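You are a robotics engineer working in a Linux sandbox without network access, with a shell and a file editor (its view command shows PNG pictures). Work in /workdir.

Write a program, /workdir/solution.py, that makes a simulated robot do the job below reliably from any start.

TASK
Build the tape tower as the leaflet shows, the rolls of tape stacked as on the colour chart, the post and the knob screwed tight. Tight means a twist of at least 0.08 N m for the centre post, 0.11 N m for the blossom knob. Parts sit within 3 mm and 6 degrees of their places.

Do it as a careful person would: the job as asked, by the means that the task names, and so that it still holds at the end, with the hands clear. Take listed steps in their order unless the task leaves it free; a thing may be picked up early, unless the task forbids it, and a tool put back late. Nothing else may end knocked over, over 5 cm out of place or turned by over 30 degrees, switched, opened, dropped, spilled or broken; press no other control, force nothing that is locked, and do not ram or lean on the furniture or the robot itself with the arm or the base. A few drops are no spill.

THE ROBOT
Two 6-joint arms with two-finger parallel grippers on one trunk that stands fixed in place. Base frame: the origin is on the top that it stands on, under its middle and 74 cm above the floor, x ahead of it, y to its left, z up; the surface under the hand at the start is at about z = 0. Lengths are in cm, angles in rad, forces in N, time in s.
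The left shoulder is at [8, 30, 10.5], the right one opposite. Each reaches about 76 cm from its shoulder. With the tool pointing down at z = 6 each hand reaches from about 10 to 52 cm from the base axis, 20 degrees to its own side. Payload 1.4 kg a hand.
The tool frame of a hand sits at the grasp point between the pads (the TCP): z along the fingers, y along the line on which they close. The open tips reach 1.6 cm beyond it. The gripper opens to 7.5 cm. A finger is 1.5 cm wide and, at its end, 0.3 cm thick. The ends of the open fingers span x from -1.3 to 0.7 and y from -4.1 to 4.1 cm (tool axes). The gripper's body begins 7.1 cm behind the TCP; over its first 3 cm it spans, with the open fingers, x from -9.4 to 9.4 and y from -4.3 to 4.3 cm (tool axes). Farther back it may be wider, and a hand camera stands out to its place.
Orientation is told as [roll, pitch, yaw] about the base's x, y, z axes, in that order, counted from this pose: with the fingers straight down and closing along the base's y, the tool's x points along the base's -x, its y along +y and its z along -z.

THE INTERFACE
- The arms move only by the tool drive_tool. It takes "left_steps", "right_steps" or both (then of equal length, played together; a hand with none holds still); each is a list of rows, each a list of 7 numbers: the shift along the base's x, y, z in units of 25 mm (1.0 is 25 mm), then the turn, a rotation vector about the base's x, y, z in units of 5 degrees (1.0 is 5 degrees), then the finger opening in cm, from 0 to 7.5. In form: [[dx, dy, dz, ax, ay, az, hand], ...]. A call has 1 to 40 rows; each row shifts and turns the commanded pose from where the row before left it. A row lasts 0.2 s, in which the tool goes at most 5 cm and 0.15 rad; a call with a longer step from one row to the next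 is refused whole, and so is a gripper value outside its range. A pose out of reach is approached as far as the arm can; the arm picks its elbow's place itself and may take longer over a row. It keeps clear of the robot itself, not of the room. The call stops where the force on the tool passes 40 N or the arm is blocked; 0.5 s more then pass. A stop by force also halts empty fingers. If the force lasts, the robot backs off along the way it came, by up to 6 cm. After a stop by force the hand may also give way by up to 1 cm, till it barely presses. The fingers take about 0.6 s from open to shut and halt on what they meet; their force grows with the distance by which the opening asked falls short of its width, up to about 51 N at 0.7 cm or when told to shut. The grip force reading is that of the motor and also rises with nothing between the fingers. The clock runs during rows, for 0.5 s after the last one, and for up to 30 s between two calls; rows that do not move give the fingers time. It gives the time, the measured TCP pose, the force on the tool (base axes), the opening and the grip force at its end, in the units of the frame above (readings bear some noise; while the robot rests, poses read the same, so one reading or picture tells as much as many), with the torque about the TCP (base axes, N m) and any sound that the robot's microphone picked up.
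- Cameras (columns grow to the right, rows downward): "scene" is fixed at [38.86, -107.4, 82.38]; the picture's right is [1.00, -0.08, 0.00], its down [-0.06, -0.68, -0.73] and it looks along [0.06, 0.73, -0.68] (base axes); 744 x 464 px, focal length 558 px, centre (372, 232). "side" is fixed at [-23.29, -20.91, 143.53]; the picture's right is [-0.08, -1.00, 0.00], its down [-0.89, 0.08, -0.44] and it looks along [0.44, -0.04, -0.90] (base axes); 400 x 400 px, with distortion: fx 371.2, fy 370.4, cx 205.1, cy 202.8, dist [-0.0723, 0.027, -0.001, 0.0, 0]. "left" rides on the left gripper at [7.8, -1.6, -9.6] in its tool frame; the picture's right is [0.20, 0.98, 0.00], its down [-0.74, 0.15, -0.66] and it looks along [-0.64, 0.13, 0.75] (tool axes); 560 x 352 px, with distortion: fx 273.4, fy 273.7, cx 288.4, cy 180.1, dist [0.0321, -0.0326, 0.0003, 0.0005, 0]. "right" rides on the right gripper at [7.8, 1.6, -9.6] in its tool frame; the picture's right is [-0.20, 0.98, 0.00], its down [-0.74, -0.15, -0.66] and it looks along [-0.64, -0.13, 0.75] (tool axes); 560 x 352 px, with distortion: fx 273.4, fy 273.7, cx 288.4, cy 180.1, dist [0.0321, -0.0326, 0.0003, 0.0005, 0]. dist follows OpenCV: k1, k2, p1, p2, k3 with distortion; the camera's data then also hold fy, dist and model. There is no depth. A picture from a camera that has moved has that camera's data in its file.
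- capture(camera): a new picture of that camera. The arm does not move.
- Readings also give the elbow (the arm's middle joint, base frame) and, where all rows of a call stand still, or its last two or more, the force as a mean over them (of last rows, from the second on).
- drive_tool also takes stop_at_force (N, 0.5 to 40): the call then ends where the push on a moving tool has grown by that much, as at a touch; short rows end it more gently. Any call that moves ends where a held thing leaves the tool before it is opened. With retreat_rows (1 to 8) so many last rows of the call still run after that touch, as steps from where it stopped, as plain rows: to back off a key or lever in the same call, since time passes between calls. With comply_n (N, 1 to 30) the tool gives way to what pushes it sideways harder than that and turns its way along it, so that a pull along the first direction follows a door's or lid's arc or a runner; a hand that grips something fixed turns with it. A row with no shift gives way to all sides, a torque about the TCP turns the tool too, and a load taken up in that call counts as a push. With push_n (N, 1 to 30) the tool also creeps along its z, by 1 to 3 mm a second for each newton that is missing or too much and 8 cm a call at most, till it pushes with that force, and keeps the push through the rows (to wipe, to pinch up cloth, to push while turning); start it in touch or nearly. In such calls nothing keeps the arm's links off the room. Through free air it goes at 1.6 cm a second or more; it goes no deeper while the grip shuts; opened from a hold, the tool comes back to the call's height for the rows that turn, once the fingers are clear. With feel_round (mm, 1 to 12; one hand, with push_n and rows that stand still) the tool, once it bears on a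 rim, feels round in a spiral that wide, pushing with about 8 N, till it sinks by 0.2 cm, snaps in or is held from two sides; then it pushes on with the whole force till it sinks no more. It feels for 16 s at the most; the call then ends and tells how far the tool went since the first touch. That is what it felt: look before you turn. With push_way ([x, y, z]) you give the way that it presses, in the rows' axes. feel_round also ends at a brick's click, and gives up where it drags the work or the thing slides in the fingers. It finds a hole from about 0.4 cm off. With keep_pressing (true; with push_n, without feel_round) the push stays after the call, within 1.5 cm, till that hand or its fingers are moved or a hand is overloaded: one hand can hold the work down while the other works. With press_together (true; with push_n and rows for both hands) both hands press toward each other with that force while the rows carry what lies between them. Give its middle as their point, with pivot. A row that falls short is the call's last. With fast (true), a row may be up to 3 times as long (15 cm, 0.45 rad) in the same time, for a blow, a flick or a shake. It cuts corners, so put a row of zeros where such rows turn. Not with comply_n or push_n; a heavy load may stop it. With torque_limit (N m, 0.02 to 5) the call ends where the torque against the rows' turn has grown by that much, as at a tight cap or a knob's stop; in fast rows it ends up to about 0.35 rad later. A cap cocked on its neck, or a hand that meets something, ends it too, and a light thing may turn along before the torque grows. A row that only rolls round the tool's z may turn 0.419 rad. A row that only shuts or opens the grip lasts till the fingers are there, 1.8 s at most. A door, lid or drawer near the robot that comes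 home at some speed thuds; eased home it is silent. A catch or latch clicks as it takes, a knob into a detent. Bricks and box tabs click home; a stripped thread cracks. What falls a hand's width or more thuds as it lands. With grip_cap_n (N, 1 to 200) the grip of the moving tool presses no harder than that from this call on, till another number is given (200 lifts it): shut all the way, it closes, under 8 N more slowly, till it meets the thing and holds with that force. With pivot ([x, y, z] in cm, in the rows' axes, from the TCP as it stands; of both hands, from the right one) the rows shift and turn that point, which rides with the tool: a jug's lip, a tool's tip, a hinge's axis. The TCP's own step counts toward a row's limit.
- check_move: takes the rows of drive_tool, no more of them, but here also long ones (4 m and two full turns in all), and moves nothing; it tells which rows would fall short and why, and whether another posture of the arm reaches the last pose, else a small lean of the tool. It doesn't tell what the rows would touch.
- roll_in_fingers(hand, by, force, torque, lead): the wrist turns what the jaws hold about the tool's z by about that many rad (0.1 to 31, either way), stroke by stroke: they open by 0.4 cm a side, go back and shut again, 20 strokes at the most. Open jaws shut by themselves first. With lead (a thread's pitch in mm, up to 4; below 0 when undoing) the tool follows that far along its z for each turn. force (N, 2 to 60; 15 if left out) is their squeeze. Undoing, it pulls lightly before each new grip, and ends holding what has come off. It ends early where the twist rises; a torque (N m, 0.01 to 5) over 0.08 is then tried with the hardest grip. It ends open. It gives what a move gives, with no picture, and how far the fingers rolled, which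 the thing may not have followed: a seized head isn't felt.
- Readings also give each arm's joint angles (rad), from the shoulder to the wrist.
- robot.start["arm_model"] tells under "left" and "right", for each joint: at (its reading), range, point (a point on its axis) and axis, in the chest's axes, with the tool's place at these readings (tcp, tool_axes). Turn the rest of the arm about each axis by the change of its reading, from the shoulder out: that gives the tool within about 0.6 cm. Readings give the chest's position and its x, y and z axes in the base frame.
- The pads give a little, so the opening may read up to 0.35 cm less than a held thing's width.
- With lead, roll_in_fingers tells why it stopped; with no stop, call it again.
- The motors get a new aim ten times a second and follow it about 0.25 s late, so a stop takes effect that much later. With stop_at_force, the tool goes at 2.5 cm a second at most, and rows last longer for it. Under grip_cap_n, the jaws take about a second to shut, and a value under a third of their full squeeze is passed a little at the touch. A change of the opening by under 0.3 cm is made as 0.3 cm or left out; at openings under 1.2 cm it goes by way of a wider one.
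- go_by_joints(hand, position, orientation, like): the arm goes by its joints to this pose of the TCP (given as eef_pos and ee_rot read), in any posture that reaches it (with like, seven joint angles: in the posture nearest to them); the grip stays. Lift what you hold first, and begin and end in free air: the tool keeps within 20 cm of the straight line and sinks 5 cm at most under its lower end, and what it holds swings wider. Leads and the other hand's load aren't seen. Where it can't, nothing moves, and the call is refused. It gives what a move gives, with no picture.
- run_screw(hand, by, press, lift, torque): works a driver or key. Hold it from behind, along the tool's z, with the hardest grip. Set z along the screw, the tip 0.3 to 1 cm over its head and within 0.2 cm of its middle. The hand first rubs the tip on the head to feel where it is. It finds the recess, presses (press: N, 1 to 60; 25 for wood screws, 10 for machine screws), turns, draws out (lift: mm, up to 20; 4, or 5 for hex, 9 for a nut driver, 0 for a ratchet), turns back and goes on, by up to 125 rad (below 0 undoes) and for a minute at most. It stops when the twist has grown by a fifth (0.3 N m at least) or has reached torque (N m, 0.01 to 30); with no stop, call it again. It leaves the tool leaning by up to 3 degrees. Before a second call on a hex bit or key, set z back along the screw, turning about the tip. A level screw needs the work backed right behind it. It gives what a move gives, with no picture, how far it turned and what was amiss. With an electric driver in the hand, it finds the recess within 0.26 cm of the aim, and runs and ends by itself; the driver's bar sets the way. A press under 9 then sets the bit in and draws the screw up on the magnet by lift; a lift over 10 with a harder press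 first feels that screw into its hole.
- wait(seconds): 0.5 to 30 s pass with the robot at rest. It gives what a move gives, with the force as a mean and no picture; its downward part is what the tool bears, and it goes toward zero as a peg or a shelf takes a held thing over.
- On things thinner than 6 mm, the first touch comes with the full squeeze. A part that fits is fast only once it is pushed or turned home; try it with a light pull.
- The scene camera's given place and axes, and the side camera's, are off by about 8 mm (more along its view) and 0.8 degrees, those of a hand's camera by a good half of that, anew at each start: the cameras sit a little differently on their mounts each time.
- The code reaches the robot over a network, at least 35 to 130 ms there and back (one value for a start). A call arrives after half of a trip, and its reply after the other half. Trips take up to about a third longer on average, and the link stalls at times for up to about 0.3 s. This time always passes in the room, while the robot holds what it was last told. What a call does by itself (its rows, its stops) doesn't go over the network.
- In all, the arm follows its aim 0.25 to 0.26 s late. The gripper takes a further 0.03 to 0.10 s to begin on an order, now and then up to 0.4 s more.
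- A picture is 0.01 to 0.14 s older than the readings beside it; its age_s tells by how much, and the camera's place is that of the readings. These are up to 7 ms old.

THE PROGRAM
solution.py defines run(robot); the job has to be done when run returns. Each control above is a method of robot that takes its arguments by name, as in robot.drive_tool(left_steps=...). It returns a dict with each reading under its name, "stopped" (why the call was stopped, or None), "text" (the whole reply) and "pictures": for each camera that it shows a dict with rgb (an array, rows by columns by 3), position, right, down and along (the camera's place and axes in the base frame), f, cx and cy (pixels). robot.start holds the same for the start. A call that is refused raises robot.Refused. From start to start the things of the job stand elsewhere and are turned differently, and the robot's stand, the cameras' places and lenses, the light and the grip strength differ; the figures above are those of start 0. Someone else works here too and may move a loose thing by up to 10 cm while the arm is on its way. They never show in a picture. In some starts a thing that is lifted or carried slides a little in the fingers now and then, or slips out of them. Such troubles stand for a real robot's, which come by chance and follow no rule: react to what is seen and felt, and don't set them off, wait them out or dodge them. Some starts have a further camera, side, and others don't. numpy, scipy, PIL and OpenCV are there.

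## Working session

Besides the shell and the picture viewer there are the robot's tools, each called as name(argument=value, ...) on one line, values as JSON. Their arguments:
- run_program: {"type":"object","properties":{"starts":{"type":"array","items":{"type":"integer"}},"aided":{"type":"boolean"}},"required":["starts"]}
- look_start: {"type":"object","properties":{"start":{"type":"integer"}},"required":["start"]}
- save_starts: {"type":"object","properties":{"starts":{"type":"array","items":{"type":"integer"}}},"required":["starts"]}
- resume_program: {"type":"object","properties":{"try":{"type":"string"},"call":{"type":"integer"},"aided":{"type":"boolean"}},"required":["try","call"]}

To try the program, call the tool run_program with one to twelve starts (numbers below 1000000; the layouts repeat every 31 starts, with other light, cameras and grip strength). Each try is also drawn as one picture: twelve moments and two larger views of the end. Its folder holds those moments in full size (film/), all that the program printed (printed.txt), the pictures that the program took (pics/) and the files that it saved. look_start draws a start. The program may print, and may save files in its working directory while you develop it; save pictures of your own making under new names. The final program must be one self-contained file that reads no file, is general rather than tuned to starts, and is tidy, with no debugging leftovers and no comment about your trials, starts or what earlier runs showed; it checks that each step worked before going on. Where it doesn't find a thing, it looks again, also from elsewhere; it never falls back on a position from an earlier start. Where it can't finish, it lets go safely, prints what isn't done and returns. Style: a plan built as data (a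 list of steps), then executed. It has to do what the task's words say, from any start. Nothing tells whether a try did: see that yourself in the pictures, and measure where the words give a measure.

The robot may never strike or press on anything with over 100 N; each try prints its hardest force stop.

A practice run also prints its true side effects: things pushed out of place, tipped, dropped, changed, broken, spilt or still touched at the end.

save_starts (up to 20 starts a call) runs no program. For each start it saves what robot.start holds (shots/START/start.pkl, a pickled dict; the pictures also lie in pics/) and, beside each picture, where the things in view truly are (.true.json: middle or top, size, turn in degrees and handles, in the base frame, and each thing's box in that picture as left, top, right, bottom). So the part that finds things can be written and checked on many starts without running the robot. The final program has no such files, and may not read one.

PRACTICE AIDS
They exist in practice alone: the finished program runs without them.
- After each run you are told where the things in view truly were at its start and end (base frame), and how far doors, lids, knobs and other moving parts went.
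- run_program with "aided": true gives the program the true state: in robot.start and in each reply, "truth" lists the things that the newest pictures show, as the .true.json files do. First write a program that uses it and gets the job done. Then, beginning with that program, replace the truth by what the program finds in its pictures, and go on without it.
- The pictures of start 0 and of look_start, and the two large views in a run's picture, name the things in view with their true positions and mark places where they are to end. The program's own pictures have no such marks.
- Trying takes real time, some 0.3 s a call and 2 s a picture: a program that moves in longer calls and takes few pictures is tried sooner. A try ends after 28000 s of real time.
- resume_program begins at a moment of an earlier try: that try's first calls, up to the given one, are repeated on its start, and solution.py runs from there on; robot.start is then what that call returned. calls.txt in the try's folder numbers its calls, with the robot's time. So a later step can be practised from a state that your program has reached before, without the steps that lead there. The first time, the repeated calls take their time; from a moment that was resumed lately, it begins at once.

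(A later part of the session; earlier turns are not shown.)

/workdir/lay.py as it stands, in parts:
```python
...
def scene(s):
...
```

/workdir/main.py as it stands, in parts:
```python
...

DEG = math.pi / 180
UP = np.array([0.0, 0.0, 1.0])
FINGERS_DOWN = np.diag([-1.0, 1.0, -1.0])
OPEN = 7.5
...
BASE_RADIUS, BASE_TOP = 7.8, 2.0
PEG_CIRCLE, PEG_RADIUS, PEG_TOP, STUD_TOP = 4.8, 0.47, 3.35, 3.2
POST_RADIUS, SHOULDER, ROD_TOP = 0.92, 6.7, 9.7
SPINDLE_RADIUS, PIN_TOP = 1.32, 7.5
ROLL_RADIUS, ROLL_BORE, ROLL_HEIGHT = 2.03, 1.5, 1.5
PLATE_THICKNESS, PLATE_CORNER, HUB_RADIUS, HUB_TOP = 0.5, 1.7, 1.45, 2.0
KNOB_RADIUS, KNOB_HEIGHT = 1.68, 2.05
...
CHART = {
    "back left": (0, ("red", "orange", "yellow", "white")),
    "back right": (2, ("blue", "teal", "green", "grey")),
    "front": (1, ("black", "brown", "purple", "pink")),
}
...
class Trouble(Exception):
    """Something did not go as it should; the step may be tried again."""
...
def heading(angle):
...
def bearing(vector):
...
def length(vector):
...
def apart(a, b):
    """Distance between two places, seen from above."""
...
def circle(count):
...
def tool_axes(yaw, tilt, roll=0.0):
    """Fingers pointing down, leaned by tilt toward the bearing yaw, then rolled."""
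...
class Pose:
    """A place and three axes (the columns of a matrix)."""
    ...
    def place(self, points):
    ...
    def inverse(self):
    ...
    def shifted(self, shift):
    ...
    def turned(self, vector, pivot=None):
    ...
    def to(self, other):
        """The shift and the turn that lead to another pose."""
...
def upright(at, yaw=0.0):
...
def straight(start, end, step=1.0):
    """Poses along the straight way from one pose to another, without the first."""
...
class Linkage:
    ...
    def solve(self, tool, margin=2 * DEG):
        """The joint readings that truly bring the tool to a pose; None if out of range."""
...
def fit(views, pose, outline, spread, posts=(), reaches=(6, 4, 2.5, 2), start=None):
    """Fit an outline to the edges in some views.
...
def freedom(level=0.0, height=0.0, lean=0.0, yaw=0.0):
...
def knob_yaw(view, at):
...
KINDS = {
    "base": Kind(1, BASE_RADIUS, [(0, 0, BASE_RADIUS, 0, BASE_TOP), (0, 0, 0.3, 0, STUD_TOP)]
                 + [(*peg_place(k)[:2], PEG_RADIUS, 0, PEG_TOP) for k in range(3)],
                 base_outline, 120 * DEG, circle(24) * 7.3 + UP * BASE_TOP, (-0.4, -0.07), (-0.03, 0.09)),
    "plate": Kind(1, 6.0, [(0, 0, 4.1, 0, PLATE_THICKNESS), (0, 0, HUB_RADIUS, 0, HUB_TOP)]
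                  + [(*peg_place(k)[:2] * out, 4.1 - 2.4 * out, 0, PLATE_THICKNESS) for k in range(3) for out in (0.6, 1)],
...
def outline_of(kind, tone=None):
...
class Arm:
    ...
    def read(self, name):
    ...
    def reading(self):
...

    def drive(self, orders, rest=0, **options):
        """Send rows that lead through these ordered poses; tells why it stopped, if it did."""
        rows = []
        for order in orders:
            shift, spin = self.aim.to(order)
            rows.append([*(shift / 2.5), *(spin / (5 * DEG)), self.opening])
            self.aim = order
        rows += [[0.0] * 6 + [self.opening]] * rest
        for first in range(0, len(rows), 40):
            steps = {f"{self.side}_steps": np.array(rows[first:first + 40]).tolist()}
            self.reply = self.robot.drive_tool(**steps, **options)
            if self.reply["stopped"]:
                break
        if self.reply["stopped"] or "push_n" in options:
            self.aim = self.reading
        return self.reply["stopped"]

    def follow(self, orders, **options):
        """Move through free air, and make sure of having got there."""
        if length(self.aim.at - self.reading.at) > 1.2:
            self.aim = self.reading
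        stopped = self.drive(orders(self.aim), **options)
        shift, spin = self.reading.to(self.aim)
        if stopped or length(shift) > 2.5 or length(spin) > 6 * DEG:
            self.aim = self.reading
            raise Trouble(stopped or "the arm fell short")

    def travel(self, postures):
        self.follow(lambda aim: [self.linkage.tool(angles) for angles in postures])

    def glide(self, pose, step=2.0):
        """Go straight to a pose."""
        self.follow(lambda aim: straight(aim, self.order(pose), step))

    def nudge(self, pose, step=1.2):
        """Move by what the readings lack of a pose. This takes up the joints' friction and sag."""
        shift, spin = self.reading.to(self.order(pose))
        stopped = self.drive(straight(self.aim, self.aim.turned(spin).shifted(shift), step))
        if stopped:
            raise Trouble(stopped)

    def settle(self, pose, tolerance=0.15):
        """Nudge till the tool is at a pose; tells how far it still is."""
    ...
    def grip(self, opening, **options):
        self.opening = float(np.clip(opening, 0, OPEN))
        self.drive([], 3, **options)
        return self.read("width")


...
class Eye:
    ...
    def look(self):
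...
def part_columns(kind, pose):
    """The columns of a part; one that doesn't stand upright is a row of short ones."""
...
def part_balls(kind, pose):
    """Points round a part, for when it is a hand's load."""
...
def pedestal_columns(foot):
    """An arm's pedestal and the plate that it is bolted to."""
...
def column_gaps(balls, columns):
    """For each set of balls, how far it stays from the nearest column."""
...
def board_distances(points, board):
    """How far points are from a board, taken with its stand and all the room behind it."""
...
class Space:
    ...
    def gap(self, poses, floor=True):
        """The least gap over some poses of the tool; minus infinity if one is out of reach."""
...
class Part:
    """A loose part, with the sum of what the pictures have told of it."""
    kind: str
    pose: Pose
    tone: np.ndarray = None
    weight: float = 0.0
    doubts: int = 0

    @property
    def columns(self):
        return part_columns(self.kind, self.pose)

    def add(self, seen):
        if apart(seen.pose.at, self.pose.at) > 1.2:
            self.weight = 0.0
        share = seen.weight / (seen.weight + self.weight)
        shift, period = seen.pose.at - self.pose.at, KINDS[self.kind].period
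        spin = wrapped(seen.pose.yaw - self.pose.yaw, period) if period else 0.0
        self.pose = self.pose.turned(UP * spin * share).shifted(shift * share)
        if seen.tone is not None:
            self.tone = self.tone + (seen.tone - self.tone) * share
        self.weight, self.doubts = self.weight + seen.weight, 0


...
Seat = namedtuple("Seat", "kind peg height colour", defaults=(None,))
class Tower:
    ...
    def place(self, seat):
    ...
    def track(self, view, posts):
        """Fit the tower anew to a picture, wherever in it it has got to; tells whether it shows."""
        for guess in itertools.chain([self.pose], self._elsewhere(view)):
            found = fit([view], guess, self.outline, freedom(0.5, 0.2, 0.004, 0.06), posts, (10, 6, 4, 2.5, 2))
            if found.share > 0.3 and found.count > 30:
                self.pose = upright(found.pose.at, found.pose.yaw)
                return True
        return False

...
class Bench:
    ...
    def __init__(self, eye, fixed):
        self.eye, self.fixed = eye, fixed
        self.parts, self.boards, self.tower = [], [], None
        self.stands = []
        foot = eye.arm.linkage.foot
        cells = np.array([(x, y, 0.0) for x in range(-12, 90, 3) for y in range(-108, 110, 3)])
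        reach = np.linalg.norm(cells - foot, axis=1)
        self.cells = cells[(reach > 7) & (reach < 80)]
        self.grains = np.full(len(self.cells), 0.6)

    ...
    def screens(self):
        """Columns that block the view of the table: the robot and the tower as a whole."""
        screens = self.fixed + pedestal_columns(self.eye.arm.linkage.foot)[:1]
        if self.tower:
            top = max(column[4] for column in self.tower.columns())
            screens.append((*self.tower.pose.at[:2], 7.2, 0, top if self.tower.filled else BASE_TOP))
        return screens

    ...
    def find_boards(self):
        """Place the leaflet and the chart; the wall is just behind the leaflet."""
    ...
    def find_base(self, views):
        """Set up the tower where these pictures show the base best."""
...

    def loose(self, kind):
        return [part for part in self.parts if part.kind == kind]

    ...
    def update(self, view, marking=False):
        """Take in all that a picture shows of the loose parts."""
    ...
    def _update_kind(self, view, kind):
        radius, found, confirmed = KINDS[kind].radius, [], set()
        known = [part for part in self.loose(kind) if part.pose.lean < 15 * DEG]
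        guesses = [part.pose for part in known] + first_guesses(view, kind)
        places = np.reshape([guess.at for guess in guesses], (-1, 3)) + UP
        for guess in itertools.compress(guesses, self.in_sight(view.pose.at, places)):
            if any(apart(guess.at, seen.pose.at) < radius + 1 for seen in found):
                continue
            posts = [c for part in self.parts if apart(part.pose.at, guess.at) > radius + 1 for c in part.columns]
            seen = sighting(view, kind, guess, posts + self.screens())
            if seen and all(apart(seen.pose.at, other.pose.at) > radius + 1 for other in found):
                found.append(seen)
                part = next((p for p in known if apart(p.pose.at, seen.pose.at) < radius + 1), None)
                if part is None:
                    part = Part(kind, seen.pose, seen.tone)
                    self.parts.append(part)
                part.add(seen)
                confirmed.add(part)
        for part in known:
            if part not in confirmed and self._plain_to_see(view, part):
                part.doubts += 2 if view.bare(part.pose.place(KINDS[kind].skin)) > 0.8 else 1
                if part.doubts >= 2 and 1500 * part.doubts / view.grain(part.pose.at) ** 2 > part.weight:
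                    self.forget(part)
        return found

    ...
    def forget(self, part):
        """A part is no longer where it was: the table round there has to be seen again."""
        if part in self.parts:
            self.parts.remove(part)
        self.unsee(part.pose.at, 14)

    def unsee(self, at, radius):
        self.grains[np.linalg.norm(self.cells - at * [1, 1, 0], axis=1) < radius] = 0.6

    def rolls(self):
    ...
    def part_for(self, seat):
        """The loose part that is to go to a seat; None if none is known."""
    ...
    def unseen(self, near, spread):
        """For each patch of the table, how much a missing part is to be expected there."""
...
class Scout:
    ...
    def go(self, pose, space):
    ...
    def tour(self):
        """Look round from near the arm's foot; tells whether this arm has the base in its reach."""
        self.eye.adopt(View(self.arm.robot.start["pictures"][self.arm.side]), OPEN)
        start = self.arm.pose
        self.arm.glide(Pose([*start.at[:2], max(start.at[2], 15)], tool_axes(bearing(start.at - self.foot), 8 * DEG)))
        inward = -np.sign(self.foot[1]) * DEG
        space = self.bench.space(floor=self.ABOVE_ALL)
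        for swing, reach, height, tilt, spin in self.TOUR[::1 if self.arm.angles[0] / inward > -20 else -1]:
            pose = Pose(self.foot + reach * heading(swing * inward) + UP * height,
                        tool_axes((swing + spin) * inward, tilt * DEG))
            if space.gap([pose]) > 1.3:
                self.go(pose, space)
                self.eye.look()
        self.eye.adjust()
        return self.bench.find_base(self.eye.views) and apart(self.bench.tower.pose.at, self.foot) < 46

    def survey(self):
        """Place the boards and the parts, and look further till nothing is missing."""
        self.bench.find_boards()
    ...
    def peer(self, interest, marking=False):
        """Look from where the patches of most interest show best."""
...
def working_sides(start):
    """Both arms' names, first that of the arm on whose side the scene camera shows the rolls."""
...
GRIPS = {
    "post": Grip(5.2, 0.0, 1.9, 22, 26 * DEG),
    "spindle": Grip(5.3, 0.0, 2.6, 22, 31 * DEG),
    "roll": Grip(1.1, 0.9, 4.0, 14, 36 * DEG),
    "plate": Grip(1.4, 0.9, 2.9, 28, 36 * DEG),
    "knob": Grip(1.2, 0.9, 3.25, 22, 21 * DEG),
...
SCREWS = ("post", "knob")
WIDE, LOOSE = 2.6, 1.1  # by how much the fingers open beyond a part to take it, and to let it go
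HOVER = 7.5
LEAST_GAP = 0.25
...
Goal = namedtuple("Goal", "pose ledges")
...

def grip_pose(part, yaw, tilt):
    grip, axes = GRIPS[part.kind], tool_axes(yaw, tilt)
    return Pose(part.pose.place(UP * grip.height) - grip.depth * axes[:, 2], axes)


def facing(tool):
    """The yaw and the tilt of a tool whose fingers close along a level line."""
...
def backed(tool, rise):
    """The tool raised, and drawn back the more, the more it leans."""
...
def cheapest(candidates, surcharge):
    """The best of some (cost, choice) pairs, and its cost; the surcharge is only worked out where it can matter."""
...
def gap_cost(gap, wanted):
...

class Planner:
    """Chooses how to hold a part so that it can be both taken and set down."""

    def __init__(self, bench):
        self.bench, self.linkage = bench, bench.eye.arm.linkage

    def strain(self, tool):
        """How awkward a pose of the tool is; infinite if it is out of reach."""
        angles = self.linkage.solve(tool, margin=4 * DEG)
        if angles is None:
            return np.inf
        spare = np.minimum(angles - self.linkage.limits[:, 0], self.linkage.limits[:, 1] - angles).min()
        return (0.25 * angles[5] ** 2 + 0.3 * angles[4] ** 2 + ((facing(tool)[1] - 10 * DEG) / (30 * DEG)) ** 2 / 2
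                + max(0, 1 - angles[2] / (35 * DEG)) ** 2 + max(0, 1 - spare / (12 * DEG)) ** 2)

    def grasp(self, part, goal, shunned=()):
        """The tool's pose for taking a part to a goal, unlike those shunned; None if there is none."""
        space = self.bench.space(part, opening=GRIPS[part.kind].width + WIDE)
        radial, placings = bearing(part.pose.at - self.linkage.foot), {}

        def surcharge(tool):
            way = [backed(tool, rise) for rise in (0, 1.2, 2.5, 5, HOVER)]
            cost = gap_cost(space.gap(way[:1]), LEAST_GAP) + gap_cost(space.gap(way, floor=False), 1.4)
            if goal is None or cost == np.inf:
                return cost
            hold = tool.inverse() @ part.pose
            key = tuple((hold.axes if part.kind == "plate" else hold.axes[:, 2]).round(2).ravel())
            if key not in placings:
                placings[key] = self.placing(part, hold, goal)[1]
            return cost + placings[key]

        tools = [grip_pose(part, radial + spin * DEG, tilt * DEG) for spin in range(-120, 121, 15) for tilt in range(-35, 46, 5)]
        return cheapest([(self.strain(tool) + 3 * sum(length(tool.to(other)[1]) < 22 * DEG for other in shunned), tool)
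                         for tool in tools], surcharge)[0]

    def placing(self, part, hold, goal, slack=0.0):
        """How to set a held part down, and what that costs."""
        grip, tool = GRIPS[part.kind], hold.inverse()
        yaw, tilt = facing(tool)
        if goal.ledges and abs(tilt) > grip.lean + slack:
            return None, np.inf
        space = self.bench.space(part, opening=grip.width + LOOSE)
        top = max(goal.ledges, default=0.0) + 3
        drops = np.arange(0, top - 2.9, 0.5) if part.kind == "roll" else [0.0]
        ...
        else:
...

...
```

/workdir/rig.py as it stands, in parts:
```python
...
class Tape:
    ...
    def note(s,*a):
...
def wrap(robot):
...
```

```bash
cd /workdir && python3 - <<'E'
p='src/p7_plan.py'; s=open(p).read()
s=s.replace("self.linkage.solve(tool, margin=4 * DEG)","self.linkage.solve(tool)")
a=s.index('    def grasp(self'); b=s.index('    def placing(')
s=s[:a]+'''    def crowding(self, part, tool):
        """What it costs to bring the open fingers down round a part; infinite if they would hit something."""
        space = self.bench.space(part, opening=GRIPS[part.kind].width + WIDE)
        way = [backed(tool, rise) for rise in (0, 1.2, 2.5, 5, HOVER)]
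        return gap_cost(space.gap(way[:1]), LEAST_GAP) + gap_cost(space.gap(way, floor=False), 1.4)

    def grasp(self, part, goal):
        """The tool's pose for taking a part, to a goal if one is given; None if there is none."""
        radial, placings = bearing(part.pose.at - self.linkage.foot), {}

        def surcharge(tool):
            cost, hold = self.crowding(part, tool), tool.inverse() @ part.pose
            if goal is None or cost == np.inf:
                return cost
            key = tuple((hold.axes if part.kind == "plate" else hold.axes[:, 2]).round(2).ravel())
            if key not in placings:
                placings[key] = self.placing(part, hold, goal)[1]
            return cost + placings[key]

        tools = [grip_pose(part, radial + spin * DEG, tilt * DEG) for spin in range(-120, 121, 15) for tilt in range(-35, 46, 5)]
        return cheapest([(self.strain(tool) + shunning(part, tool), tool) for tool in tools], surcharge)[0]

'''+s[b:]
s=s.replace('''class Planner:''','''def shunning(part, tool):
    """What it costs to come at a part in much the same way as has failed before."""
    return 3 * sum(length(tool.to(failed)[1]) < 22 * DEG for failed in part.failures)


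class Planner:''')
s=s.replace('''def grip_pose(part''','''# Where shut fingers can hook a part to draw it nearer: how far beyond its middle, and how high.
HOOKS = {"roll": (-ROLL_BORE, ROLL_HEIGHT), "plate": (HUB_RADIUS, HUB_TOP), "knob": (1.4, KNOB_HEIGHT)}


def hook_pose(part, axes):
    """The tool with the underside of its shut fingers on a part's edge."""
    beyond, height = HOOKS[part.kind]
    outward = heading(bearing(axes[:, 2]))
    under = np.cross(axes[:, 2], np.cross(outward, UP))
    return Pose(part.pose.at + beyond * outward + height * UP - 0.45 * axes[:, 2] - 0.35 * under, axes)


def grip_pose(part''')
s+='''
    def haul(self, part):
        """The tool's axes for hooking a part, and the shift that draws it nearer; None if it can't be done."""
        space, outward = self.bench.space(part, opening=0.0), bearing(part.pose.at - self.linkage.foot)
        distance = max(apart(part.pose.at, self.linkage.foot) - 59, 5)

        def surcharge(haul):
            tool, shift = hook_pose(part, haul[0]), haul[1]
            way = [backed(tool, rise) for rise in (3, 6)] + [tool.shifted(shift * share) for share in np.linspace(0, 1, 6)]
            swept = np.array([part_balls(part.kind, part.pose.shifted(shift * share)) for share in np.linspace(0.2, 1, 8)])
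            return (gap_cost(space.gap(way, floor=False), 1.4) + gap_cost(space.gap(way), 0.5)
                    + min(3, gap_cost(column_gaps(swept, space.columns).min(), 1.5)))

        hauls = [(tool_axes(outward + swerve * DEG, tilt * DEG, roll * DEG), -distance * heading(outward + swerve * DEG))
                 for swerve in range(-45, 46, 15) for tilt in range(30, 71, 5) for roll in (-90, 90)]
        return cheapest([(self.strain(tool) + shunning(part, tool), haul) for haul in hauls * (part.kind in HOOKS)
                         for tool in [hook_pose(part, haul[0])]], surcharge)[0]

    def free_spot(self, part, hold):
        """A placing on a free patch of the table, from where the part is easy to take."""
        bench, radius = self.bench, KINDS[part.kind].radius
        spots = bench.cells[bench.on_table(bench.cells)]
        columns = [column for column in bench.columns() if column[3] < 15]
        room = np.minimum.reduce([np.min([np.linalg.norm(spots[:, :2] - c[:2], axis=1) - c[2] for c in columns], 0)]
                                 + [board_distances(spots, board) for board in bench.boards]) - radius
        costs = (np.maximum(1 - room / 6, 0) ** 2 * 6 + ((np.linalg.norm(spots - self.linkage.foot, axis=1) - 40) / 14) ** 2
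                 + np.linalg.norm(spots - part.pose.at, axis=1) / 50)
        spot, _ = cheapest(zip(costs[room > 1.2], spots[room > 1.2]),
                           lambda spot: 0 if self.placing(part, hold, Goal(Pose(spot), ()))[0] else np.inf)
        return None if spot is None else self.placing(part, hold, Goal(Pose(spot), ()))[0]
'''
open(p,'w').write(s)

p='src/p5_bench.py'; s=open(p).read()
s=s.replace('''    doubts: int = 0

''','''    doubts: int = 0
    view: View = None
    failures: list = field(default_factory=list)

''')
s=s.replace('''    def add(self, seen):
        if apart(seen.pose.at, self.pose.at) > 1.2:
            self.weight = 0.0
''','''    def add(self, seen, view):
        if apart(seen.pose.at, self.pose.at) > 1.2:
            self.weight = 0.0
''').replace("self.weight, self.doubts = self.weight + seen.weight, 0","self.weight, self.doubts, self.view = self.weight + seen.weight, 0, view")
s=s.replace('''        radius, found, confirmed = KINDS[kind].radius, [], set()''','''        radius, found = KINDS[kind].radius, []''')
s=s.replace('''                part.add(seen)
                confirmed.add(part)
''','''                part.add(seen, view)
''').replace("if part not in confirmed and self","if part.view is not view and self")
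s=s.replace('''        self.stands = []
''','''        self.stands, self.load_columns = [], []
        self.extent, self.last_loss = None, None
''')
s=s.replace('''        screens = self.fixed + pedestal_columns(self.eye.arm.linkage.foot)[:1]''','''        screens = self.fixed + self.load_columns + pedestal_columns(self.eye.arm.linkage.foot)[:1]''')
s=s.replace('''"""Columns that block the view of the table: the robot and the tower as a whole."""''','''"""Columns that block the view of the table: the robot, its load and the tower as a whole."""''')
s=s.replace('''        self.unsee(part.pose.at, 14)

    def unsee(self, at, radius):
''','''        self.unsee(part.pose.at, 14)

    def unsee(self, at, radius):
        self.last_loss = at
''')
s=s.replace('''    def loose(self, kind):''','''    def note_extent(self):
        """The table reaches at least as far as the parts lie on it."""
        places = [part.pose.at for part in self.parts] + list(self.tower.pose.place(circle(8) * BASE_RADIUS))
        self.extent = cv2.convexHull(np.float32(places)[:, :2].copy())

    def on_table(self, points):
        return np.array([cv2.pointPolygonTest(self.extent, (float(x), float(y)), False) >= 0 for x, y, _ in points])

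    def loose(self, kind):''')
open(p,'w').write(s)

p='src/p6_look.py'; s=open(p).read()
s=s.replace('''        self.bench.find_base(self.eye.views)
        self.bench.find_boards()
''','''        self.bench.find_base(self.eye.views)
        self.bench.find_boards()
        self.bench.note_extent()
''')
open(p,'w').write(s)

p='src/p3_arm.py'; s=open(p).read()
s=s.replace('''    def drive(self, orders, rest=0, **options):
        """Send rows that lead through these ordered poses; tells why it stopped, if it did."""
        rows = []
        for order in orders:
            shift, spin = self.aim.to(order)
            rows.append([*(shift / 2.5), *(spin / (5 * DEG)), self.opening])
            self.aim = order
        rows += [[0.0] * 6 + [self.opening]] * rest
        for first in range(0, len(rows), 40):
            steps = {f"{self.side}_steps": np.array(rows[first:first + 40]).tolist()}
            self.reply = self.robot.drive_tool(**steps, **options)
            if self.reply["stopped"]:
                break
        if self.reply["stopped"] or "push_n" in options:
            self.aim = self.reading
        return self.reply["stopped"]

    def follow(self, orders, **options):
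        """Move through free air, and make sure of having got there."""
        if length(self.aim.at - self.reading.at) > 1.2:
            self.aim = self.reading
        stopped = self.drive(orders(self.aim), **options)
        shift, spin = self.reading.to(self.aim)
        if stopped or length(shift) > 2.5 or length(spin) > 6 * DEG:
            self.aim = self.reading
            raise Trouble(stopped or "the arm fell short")
''','''    def steps(self, orders):
        """The rows that lead from the present aim through these ordered poses."""
        moves = (a.to(b) for a, b in zip([self.aim] + orders, orders))
        return {f"{self.side}_steps": [np.r_[shift / 2.5, spin / (5 * DEG), self.opening].tolist() for shift, spin in moves]}

    def can_glide(self, pose):
        return "short" not in self.robot.check_move(**self.steps(straight(self.aim, self.order(pose), 2.0)))["text"]

    def drive(self, orders, **options):
        for first in range(0, len(orders), 40):
            batch = orders[first:first + 40]
            self.reply = self.robot.drive_tool(**self.steps(batch), **options)
            self.aim = batch[-1]
            if self.reply["stopped"]:
                self.aim = self.reading
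                raise Trouble(self.reply["stopped"])

    def follow(self, orders):
        """Move through free air, and make sure of having got there."""
        self.drive(orders)
        shift, spin = self.reading.to(self.aim)
        if length(shift) > 2.5 or length(spin) > 6 * DEG:
            self.aim = self.reading
            raise Trouble("the arm fell short")
''')
s=s.replace('''        self.follow(lambda aim: [self.linkage.tool(angles) for angles in postures])''','''        orders = [self.linkage.tool(angles) for angles in postures]
        self.follow(straight(self.aim, orders[0], 3.5) + orders[1:])''')
s=s.replace('''        self.follow(lambda aim: straight(aim, self.order(pose), step))''','''        self.follow(straight(self.aim, self.order(pose), step))''')
s=s.replace('''        stopped = self.drive(straight(self.aim, self.aim.turned(spin).shifted(shift), step))
        if stopped:
            raise Trouble(stopped)
''','''        self.drive(straight(self.aim, self.aim.turned(spin).shifted(shift), step))
''')
s=s.replace('''        self.drive([], 3, **options)''','''        self.drive([self.aim] * 3, **options)''')
open(p,'w').write(s)
E
cat > src/p8_build.py <<'E'


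# ---------------------------------------------------------------- building

# The heights at which the foot of a part may land on something on its way home.
LEDGES = {
    "post": (STUD_TOP,),
    "spindle": (PEG_TOP,),
    "roll": (BASE_TOP + PIN_TOP, BASE_TOP + SHOULDER),
    "plate": (BASE_TOP + ROD_TOP, BASE_TOP + PIN_TOP),
    "knob": (BASE_TOP + ROD_TOP,),
}
# How far above home a part may come to rest and still be in: screws wait on their threads.
STANDS_PROUD = {"post": 0.75, "spindle": 0.7, "roll": 0.6, "plate": 0.4, "knob": 0.65}
# The twist to screw to, and the grip for that.
TWISTS = {"post": (0.125, 28), "knob": (0.2, 30)}


class Builder(Scout):
    """Takes the parts, sets them in place and screws them tight."""

    SEARCH = [(0, 0), (0, 0), (0.14, 0), (-0.14, 0), (0, 0.14), (0, -0.14), (0.27, 0), (-0.27, 0)]

    def __init__(self, robot, side):
        super().__init__(robot, side)
        self.planner = Planner(self.bench)
        self.load, self.hold = None, None

    # Steps of the plan.

    def install(self, seat):
        """Bring a part to its seat, by way of a new grip where that is needed."""
        for _ in range(14):
            if seat in self.bench.tower.filled:
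                return
            if self.load is None:
                self.fetch(seat)
                continue
            placing, _ = self.planner.placing(self.load, self.hold, self.goal(seat), slack=4 * DEG)
            if placing:
                self.insert(seat, placing)
            else:
                self.set_aside()
        raise Trouble("the part doesn't get there")

    def tighten(self, seat):
        """Turn a screw, stroke by stroke, till its twist is well over what is asked."""
        arm, tower, grip = self.arm, self.bench.tower, GRIPS[seat.kind]
        wanted, force = TWISTS[seat.kind]
        twists = []
        for stroke in range(24):
            arc = self.planner.arc(seat)
            if len(arc) < 6:
                raise Trouble("no room to turn the screw")
            arc = [tower.pose.inverse() @ tool for tool in arc]
            self.swing_back([tower.pose @ tool for tool in arc], grip.width + 1.6)
            before = tower.pose
            self.sight()
            arc = [before.shifted(tower.pose.at - before.at) @ tool for tool in arc]
            arm.settle(arc[0], 0.12)
            if abs(arm.grip(0, grip_cap_n=force) - grip.width) > 0.5:
                raise Trouble("the screw is not between the fingers")
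            tight = 0
            for first in range(1, len(arc), 3):
                arm.drive([arm.order(tool) for tool in arc[first:first + 3]])
                twists.append(arm.read("torque")[2])
                tight = tight + 1 if twists[-1] - np.clip(np.median(twists), 0.03, 0.08) > wanted else 0
                if tight == 2:
                    break
            note("twists", stroke, np.array(twists[-9:]))  #DBG
            arm.grip(grip.width + 1.6)
            if tight == 2:
                self.rise(3)
                return self.sight()
        raise Trouble("the screw doesn't come tight")

    def withdraw(self, _seat=None):
        """Take the hand clear of the tower."""
        self.rise(3)
        outward = bearing(self.bench.tower.pose.at - self.foot)
        space = self.bench.space(floor=ROD_TOP)
        poses = [Pose(self.foot + 20 * heading(outward + swing * DEG) + 20 * UP, tool_axes(outward + swing * DEG, 10 * DEG))
                 for swing in (0, -20, 20, -40, 40)]
        self.go(max(poses, key=lambda pose: min(space.gap([pose]), 5)), self.bench.space())

    # Taking a part.

    def goal(self, seat):
        return Goal(self.bench.tower.place(seat), [height - seat.height for height in LEDGES[seat.kind]])

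    def find(self, seat):
        bench = self.bench
        for spread in (12, 12, 16, 16, 22, 22, 30, 30, 45, 45, 45, 45):
            if bench.part_for(seat) is None:
                self.peer(bench.unseen(bench.tower.pose.at if bench.last_loss is None else bench.last_loss, spread))
        if bench.part_for(seat) is None:
            bench.unsee(bench.tower.pose.at, 100)
            raise Trouble("the part is nowhere to be seen")
        return bench.part_for(seat)

    def fetch(self, seat):
        """Take the part for a seat, or else do what brings that nearer."""
        part = self.find(seat)
        tool = self.planner.grasp(part, self.goal(seat)) or self.planner.grasp(part, None)
        if tool is None:
            return self.haul(part)
        note("fetch", seat.colour or seat.kind, part.pose.at, "r %.0f" % apart(part.pose.at, self.foot), np.array(facing(tool)) / DEG)  #DBG
        high = self.hover(part, tool, GRIPS[part.kind].width + WIDE, HOVER)
        tool = grip_pose(part, *facing(tool))
        if high and self.bench.part_for(seat) is part and self.planner.crowding(part, tool) < np.inf:
            self.take(part, tool, high)

    def hover(self, part, tool, opening, rise):
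        """Look at a part from above a pose; gives the picture if the part is still about there."""
        expected, space = part.pose, self.bench.space(opening=opening)
        self.arm.opening = opening
        self.go(backed(tool, rise), space)
        view = self.eye.look()
        self.bench.update(view)
        note("hover", part.view is view, part.pose.at - expected.at)  #DBG
        if part.view is not view:
            part.failures.append(tool)
        return view if part.view is view and apart(part.pose.at, expected.at) < 2 else None

    def take(self, part, tool, high):
        arm, grip, looks = self.arm, GRIPS[part.kind], KINDS[part.kind]
        part.failures.append(tool)
        if not arm.can_glide(tool):
            return
        arm.glide(backed(tool, 2.5))
        low = self.eye.look()
        outline, posts = outline_of(part.kind, part.tone), self.bench.columns(part)
        found = fit([high, low], part.pose, outline, freedom(1, 0.1, yaw=0.2 if looks.period else 0), posts)
        check = fit([low], found.pose, outline, freedom(0.5), posts, (3, 2))
        note("near", found.pose.at - part.pose.at, "%.2f %d" % found[1:], check.pose.at - found.pose.at, "%.2f %d" % check[1:])  #DBG
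        if check.share < 0.45 or apart(found.pose.at, part.pose.at) > 1.0:
            return arm.glide(backed(tool, HOVER))
        pose = check.pose
        tool = tool.shifted(pose.at - part.pose.at)
        arm.glide(backed(tool, 0.4), 1.2)
        arm.settle(tool, 0.2)
        width = arm.grip(0, grip_cap_n=grip.force)
        if abs(width - grip.width) > 0.45:
            arm.grip(grip.width + WIDE)
            arm.glide(backed(tool, HOVER))
            raise Trouble("the fingers closed to %.1f cm" % width)
        hold = arm.pose.inverse() @ pose
        self.load, self.hold = part, hold.shifted([0, -hold.place(UP * grip.height)[1], 0])
        note("hold", hold.place(UP * grip.height))  #DBG
        self.bench.parts.remove(part)
        part.failures.clear()
        arm.glide(backed(arm.pose, 2.8), 1.4)

    def haul(self, part):
        """Draw a part nearer with the tips of the shut fingers."""
        haul = self.planner.haul(part)
        if haul is None:
            raise Trouble("the part can't be reached")
        axes, shift = haul
        note("haul", part.kind, part.pose.at, shift, axes[:, 2])  #DBG
        if self.hover(part, hook_pose(part, axes), 0.0, 6):
            tool = hook_pose(part, axes)
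            self.arm.glide(backed(tool, 1.0))
            self.arm.settle(tool.shifted(0.2 * UP), 0.3)
            self.arm.nudge(tool.shifted(-0.4 * UP))
            self.arm.drive(straight(self.arm.aim, self.arm.aim.shifted(shift), 0.6))
            self.arm.glide(backed(self.arm.pose, 5))
            part.pose, part.weight = part.pose.shifted(shift), 0.0
            self.bench.update(self.eye.look())

    # Setting it down.

    def carry(self, pose):
        """Take the load through free air till it is at a pose."""
        load = part_balls(self.load.kind, self.hold)
        self.go(pose @ self.hold.inverse(), self.bench.space(opening=GRIPS[self.load.kind].width, load=load))

    def sight(self, ledge=None, tower=True):
        """See where the tower is and how the load sits; ledge is a height on which the load rests."""
        view = self.eye.look()
        tool, posts = self.eye.tool(view), []
        if self.load:
            pose = tool @ self.hold
            posts = part_columns(self.load.kind, pose)
        if tower:
            before = self.bench.tower.pose  #DBG
            if not self.bench.tower.track(view, posts):
                raise Trouble("the tower doesn't show")
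            note("tower", self.bench.tower.pose.at - before.at, "%.1f" % ((self.bench.tower.pose.yaw - before.yaw) / DEG), "z %.2f" % self.bench.tower.pose.at[2], "%.2f %d" % self.bench.tower.last)  #DBG
        if self.load:
            outline, yaw = outline_of(self.load.kind, self.load.tone), 0.1 * bool(KINDS[self.load.kind].period)
            if ledge is not None:
                pose = Pose([*pose.at[:2], self.bench.tower.pose.at[2] + ledge], pose.axes)
            found = fit([view], pose, outline, freedom(0.3, 0.03 * (ledge is None), 0.03, yaw), (), (10, 6, 4, 2.5, 2))
            if found.share < 0.5:
                loose = fit([view], pose, outline, freedom(1, 1, 0.2, 2 * yaw), (), (24, 16, 10, 6, 4, 2.5, 2))
                found = max(found, loose, key=lambda each: each.share)
            note("inhand", *(lambda d: (d[0], d[1] / DEG))((tool @ self.hold).to(found.pose)), "%.2f %d" % found[1:])  #DBG
            if found.share > 0.3:
                self.hold = tool.inverse() @ found.pose
        return view

    def lower(self, target, ledges, depth):
        """Lower the load onto a pose, till it bears on something or is at a depth; tells how high it is then."""
        arm, pressed = self.arm, 0.0
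        height = lambda: (arm.pose @ self.hold).at[2] - target.at[2]
        while height() > depth + 0.1:
            before = height()
            near = min(abs(before - ledge - 0.2) for ledge in (*ledges, 0.0)) < 0.9
            step = 0.3 if near else 0.7
            arm.nudge(target.shifted(UP * (before - step)) @ self.hold.inverse())
            sunk = before - height()
            pressed = max(0.0, pressed + step - sunk) if sunk < 0.12 else 0.0
            note("low", (arm.pose @ self.hold).at - target.at, "%.2f" % pressed)  #DBG
            if pressed > (1.1 if near else 2.2):
                arm.drive([arm.aim.shifted(UP * (pressed - 0.4))])
                break
        return height()

    def insert(self, seat, placing):
        arm, tower, kind = self.arm, self.bench.tower, seat.kind
        ledges = self.goal(seat).ledges
        local = tower.pose.inverse() @ placing.pose
        self.carry(placing.pose.shifted(UP * (ledges[0] + 3)))
        self.sight()
        if apart(tower.place(seat).at, placing.pose.at) > 1.5:
            return
        sideways = heading(facing(arm.pose)[0] + 90 * DEG)
        for ahead, aside in self.SEARCH:
            arm.glide((tower.pose @ local).shifted(UP * (ledges[0] + 0.9)) @ self.hold.inverse(), 1.2)
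            self.sight()
            target = (tower.pose @ local).shifted(ahead * np.cross(sideways, UP) + aside * sideways)
            rest = self.lower(target, ledges, placing.drop + 0.1 if kind == "roll" else -0.4)
            note("REST", seat.colour or kind, "%.2f" % rest)  #DBG
            if rest < placing.drop + STANDS_PROUD[kind]:
                break
            self.sight(ledge=seat.height + min(ledges, key=lambda ledge: abs(ledge - rest)))
            arm.glide(arm.pose.shifted(UP * (ledges[0] + 0.9 - rest)), 1.2)
        else:
            arm.glide(arm.pose.shifted(2 * UP))
            raise Trouble("the part doesn't go on")
        part, hold, self.load = self.load, self.hold, None
        tower.filled.append(seat)
        if kind in SCREWS:
            axis = (arm.pose @ hold).at
            arm.drive([arm.order(arm.pose.turned(-UP * spin * DEG, axis).shifted(-0.6 * UP)) for spin in range(8, 89, 8)])
        arm.grip(GRIPS[kind].width + LOOSE)
        self.rise(ledges[0] + 3 - rest)
        self.confirm(seat, part)

    def confirm(self, seat, part):
        """See that a part that has been let go sits at its seat."""
        view = self.sight()
        home = self.bench.tower.place(seat)
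        posts = self.bench.tower.columns(seat)
        if seat.kind == "knob":
            home = upright(home.at, knob_yaw(view, home.at))
        found = fit([view], home, outline_of(seat.kind, part.tone), freedom(0.02, 0.5, 0.01, 0.1 * (seat.kind == "knob")), posts, (8, 5, 2.5, 2))
        note("CONFIRM", seat.colour or seat.kind, found.pose.at - home.at, "%.1f" % (found.pose.lean / DEG), "%.2f %d" % found[1:])  #DBG

    def set_aside(self):
        """Set the load down on a free patch of the table."""
        arm, part = self.arm, self.load
        placing = self.planner.free_spot(part, self.hold)
        if placing is None:
            raise Trouble("no free place on the table")
        note("aside", placing.pose.at)  #DBG
        self.carry(placing.pose.shifted(3 * UP))
        self.bench.load_columns = part_columns(part.kind, arm.pose @ self.hold)
        self.bench.update(self.sight(tower=False))
        self.bench.load_columns = []
        if column_gaps(part_balls(part.kind, placing.pose)[None], self.bench.columns()).min() < 0.6:
            return
        arm.glide(placing.pose.shifted(1.2 * UP) @ self.hold.inverse(), 1.2)
        self.lower(placing.pose, (), -0.8)
        pose = arm.pose @ self.hold
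        part.pose, part.weight, self.load = upright(pose.at * [1, 1, 0], pose.yaw), 0.0, None
        self.bench.parts.append(part)
        arm.grip(GRIPS[part.kind].width + WIDE)
        arm.glide(backed(arm.pose, 5))

    # Small moves.

    def rise(self, height):
        self.arm.glide(self.arm.pose.shifted(UP * height), 1.5)

    def swing_back(self, arc, opening):
        """Bring the open fingers round a screw, at the start of a stroke."""
        arm = self.arm
        nearest = int(np.argmin([length(arm.pose.to(tool)[1]) for tool in arc]))
        arm.opening = opening
        if apart(arm.pose.at, arc[nearest].at) > 1.0:
            self.go(arc[nearest].shifted(4.5 * UP), self.bench.space(opening=opening))
            self.sight()
        arm.glide(arc[nearest], 1.5)
        if nearest:
            arm.follow([arm.order(tool) for tool in arc[nearest - 1::-1]])

    def recover(self):
        """After trouble: see whether the load is still there, and get the hand into free air."""
        arm = self.arm
        if self.load and abs(arm.read("width") - GRIPS[self.load.kind].width) > 0.6:
            self.load = None
            self.bench.unsee(arm.pose.at, 25)
        if self.load is None:
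            arm.grip(min(arm.read("width") + 1.2, OPEN))
        if arm.pose.at[2] < 13:
            near_tower = apart(arm.pose.at, self.bench.tower.pose.at) < BASE_RADIUS
            arm.glide(arm.pose.shifted(UP * (14.5 - arm.pose.at[2])) if near_tower else backed(arm.pose, 4))
E
cat > src/p9_job.py <<'E'


# ----------------------------------------------------------------- the job

Step = namedtuple("Step", "name action seat")
ATTEMPTS = 6


def make_plan():
    """The steps of the leaflet, in its order."""
    post, knob = Seat("post", None, BASE_TOP), Seat("knob", None, BASE_TOP + SHOULDER + HUB_TOP)
    plan = [Step("set the centre post on the base", Builder.install, post),
            Step("screw the centre post tight", Builder.tighten, post)]
    plan += [Step(f"set a spindle on the {stack} peg", Builder.install, Seat("spindle", peg, BASE_TOP))
             for stack, (peg, _) in CHART.items()]
    plan += [Step(f"stack the {colour} roll at the {stack}", Builder.install,
                  Seat("roll", peg, BASE_TOP + level * ROLL_HEIGHT, colour))
             for stack, (peg, colours) in CHART.items() for level, colour in enumerate(colours)]
    return plan + [Step("put the top plate on", Builder.install, Seat("plate", None, BASE_TOP + SHOULDER)),
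                   Step("set the blossom knob on the post", Builder.install, knob),
                   Step("screw the blossom knob tight", Builder.tighten, knob),
                   Step("take the hand clear", Builder.withdraw, None)]


def carry_out(builder, step):
    """Do a step, if need be in several attempts; tells whether it is done."""
    for attempt in range(ATTEMPTS):
        try:
            if attempt:
                builder.recover()
            step.action(builder, step.seat)
            return True
        except (Trouble, builder.arm.robot.Refused) as trouble:
            print(f"Trouble while trying to {step.name}: {trouble}")
            note("TROUBLE", trouble)  #DBG
    return False


def run(robot):
    plan = make_plan()
    builder = Builder(robot, working_sides(robot.start)[0])
    builder.tour()
    builder.survey()
    while plan and carry_out(builder, plan[0]):
        note("DONE", plan[0].name)  #DBG
        plan.pop(0)
    for step in plan:
        print("Not done:", step.name)
    return builder  #DBG
E
python3 - <<'E'
p='/workdir/src/p5_bench.py'; s=open(p).read()
s=s.replace('''                self.pose = upright(found.pose.at, found.pose.yaw)
''','''                self.pose = upright(found.pose.at, found.pose.yaw)
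                self.last = found[1:]  #DBG
''')
open(p,'w').write(s)
p='/workdir/src/p1_base.py'; s=open(p).read()
s=s.replace('''DEG = math.pi / 180
''','''note = lambda *a: None  #DBG
DEG = math.pi / 180
''',1)
open(p,'w').write(s)
E
cat > build.sh <<'E'
cd /workdir; cat src/p*.py > main.py; grep -v '#DBG' main.py > final.py
E
cat > xd.py <<'E'
import sys; sys.path.insert(0,'/workdir')
import main,rig,numpy as np,traceback
np.set_printoptions(precision=2,suppress=True,linewidth=200)
def run(robot):
    r=robot if isinstance(robot,rig.Tape) else rig.wrap(robot)
    main.note=r.note
    try: return main.run(r)
    except Exception: r.note('CRASH',traceback.format_exc()); raise
E
echo 'import sys; sys.path.insert(0,"/workdir")
from xd import run as _r
def run(robot): _r(robot)' > solution.py; sh build.sh; python3 -m pyflakes main.py 2>/dev/null | head; python3 -c "import main"
```

```text
(no output)
```

run_program(starts=[15,19])

```text
start 15: the program crashed; ended at 5 s after 1 calls; force stops 0; side effects: none; picture: runs/027_start15/film.png
truly, at the start (base frame, cm): wooden spindle middle [22.0, -7.7, 3.8], turned -6.0 degrees; wooden spindle middle [12.4, 8.7, 3.8], turned -127.0 degrees; wooden spindle middle [30.7, -15.7, 3.8], turned -15.0 degrees; red tape roll middle [17.0, -26.1, 0.8], turned 36.0 degrees; orange tape roll middle [33.1, -61.2, 0.8], turned -37.0 degrees; yellow tape roll middle [14.1, -1.9, 0.8], turned 90.0 degrees; white tape roll middle [32.3, -48.7, 0.8], turned -34.0 degrees; blue tape roll middle [51.3, -29.8, 0.8], turned -94.0 degrees; teal tape roll middle [48.6, -19.4, 0.8], turned -116.0 degrees; green tape roll middle [49.4, -43.0, 0.8], turned 146.0 degrees; grey tape roll middle [39.2, -15.5, 0.8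], turned 68.0 degrees; black tape roll middle [17.8, -42.6, 0.8], turned -142.0 degrees; brown tape roll middle [57.7, -52.5, 0.8], turned -97.0 degrees; purple tape roll middle [-2.9, -11.1, 0.8], turned -141.0 degrees; pink tape roll middle [26.6, -55.3, 0.8], turned -13.0 degrees; pink top plate middle [61.2, -36.7, 1.0], turned 127.0 degrees
truly, at the end (base frame, cm): wooden spindle middle [22.0, -7.7, 3.8], turned -6.0 degrees; wooden spindle middle [12.4, 8.7, 3.8], turned -127.0 degrees; wooden spindle middle [30.7, -15.7, 3.8], turned -15.0 degrees; red tape roll middle [17.0, -26.1, 0.8], turned 36.0 degrees; orange tape roll middle [33.1, -61.2, 0.8], turned -37.0 degrees; yellow tape roll middle [14.1, -1.9, 0.8], turned 90.0 degrees; white tape roll middle [32.3, -48.7, 0.8], turned -34.0 degrees; blue tape roll middle [51.3, -29.8, 0.8], turned -94.0 degrees; teal tape roll middle [48.6, -19.4, 0.8], turned -116.0 degrees; green tape roll middle [49.4, -43.0, 0.8], turned 146.0 degrees; grey tape roll middle [39.2, -15.5, 0.8], turned 68.0 degrees; black tape roll middle [17.8, -42.6, 0.8], turned -142.0 degrees; brown tape roll middle [57.7, -52.5, 0.8], turned -97.0 degrees; purple tape roll middle [-2.9, -11.1, 0.8], turned -141.0 degrees; pink tape roll middle [26.6, -55.3, 0.8], turned -13.0 degrees; pink top plate middle [61.2, -36.7, 1.0], turned 127.0 degrees
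Traceback (most recent call last):
  File "solution.py", line 3, in run
    def run(robot): _r(robot)
                    ~~^^^^^^^
  File "/workdir/xd.py", line 7, in run
    try: return main.run(r)
                ~~~~~~~~^^^
  File "/workdir/main.py", line 1957, in run
    builder.survey()
    ~~~~~~~~~~~~~~^^
  File "/workdir/main.py", line 1374, in survey
    self.bench.find_boards()
    ~~~~~~~~~~~~~~~~~~~~~~^^
  File "/workdir/main.py", line 1220, in find_boards
    frame = self.tower.pose.turned(-60 * DEG * UP)
            ^^^^^^^^^^^^^^^
AttributeError: 'NoneType' object has no attribute 'pose'

start 19: the program crashed; ended at 5 s after 1 calls; force stops 0; side effects: none; picture: runs/027_start19/film.png
truly, at the start (base frame, cm): wooden spindle middle [44.7, -14.9, 3.8], turned 26.0 degrees; wooden spindle middle [29.0, -7.1, 3.8], turned 75.0 degrees; wooden spindle middle [18.8, 2.5, 3.8], turned -38.0 degrees; red tape roll middle [13.4, -9.6, 0.8], turned 140.0 degrees; orange tape roll middle [28.2, -61.2, 0.8], turned 68.0 degrees; yellow tape roll middle [32.8, -1.6, 0.8], turned 65.0 degrees; white tape roll middle [27.9, -41.5, 0.8], turned -69.0 degrees; blue tape roll middle [40.6, -59.9, 0.8], turned 1.0 degrees; teal tape roll middle [47.1, -23.6, 0.8], turned -65.0 degrees; green tape roll middle [49.5, -47.9, 0.8], turned -179.0 degrees; grey tape roll middle [18.2, -35.0, 0.8], turned -47.0 degrees; black tape roll middle [31.7, -14.3, 0.8], turned 71.0 degrees; brown tape roll middle [40.8, -48.8, 0.8], turned -134.0 degrees; purple tape roll middle [21.1, -8.4, 0.8], turned 131.0 degrees; pink tape roll middle [57.1, -57.9, 0.8], turned 134.0 degrees; pink top plate middle [57.8, -37.1, 1.0], turned 146.0 degrees
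truly, at the end (base frame, cm): wooden spindle middle [44.7, -14.9, 3.8], turned 26.0 degrees; wooden spindle middle [29.0, -7.1, 3.8], turned 75.0 degrees; wooden spindle middle [18.8, 2.5, 3.8], turned -38.0 degrees; red tape roll middle [13.4, -9.6, 0.8], turned 140.0 degrees; orange tape roll middle [28.2, -61.2, 0.8], turned 68.0 degrees; yellow tape roll middle [32.8, -1.6, 0.8], turned 65.0 degrees; white tape roll middle [27.9, -41.5, 0.8], turned -69.0 degrees; blue tape roll middle [40.6, -59.9, 0.8], turned 1.0 degrees; teal tape roll middle [47.1, -23.6, 0.8], turned -65.0 degrees; green tape roll middle [49.5, -47.9, 0.8], turned -179.0 degrees; grey tape roll middle [18.2, -35.0, 0.8], turned -47.0 degrees; black tape roll middle [31.7, -14.3, 0.8], turned 71.0 degrees; brown tape roll middle [40.8, -48.8, 0.8], turned -134.0 degrees; purple tape roll middle [21.1, -8.4, 0.8], turned 131.0 degrees; pink tape roll middle [57.1, -57.9, 0.8], turned 134.0 degrees; pink top plate middle [57.8, -37.1, 1.0], turned 146.0 degrees
Traceback (most recent call last):
  File "solution.py", line 3, in run
    def run(robot): _r(robot)
                    ~~^^^^^^^
  File "/workdir/xd.py", line 7, in run
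    try: return main.run(r)
                ~~~~~~~~^^^
  File "/workdir/main.py", line 1957, in run
    builder.survey()
    ~~~~~~~~~~~~~~^^
  File "/workdir/main.py", line 1374, in survey
    self.bench.find_boards()
    ~~~~~~~~~~~~~~~~~~~~~~^^
  File "/workdir/main.py", line 1220, in find_boards
    frame = self.tower.pose.turned(-60 * DEG * UP)
            ^^^^^^^^^^^^^^^
AttributeError: 'NoneType' object has no attribute 'pose'
```

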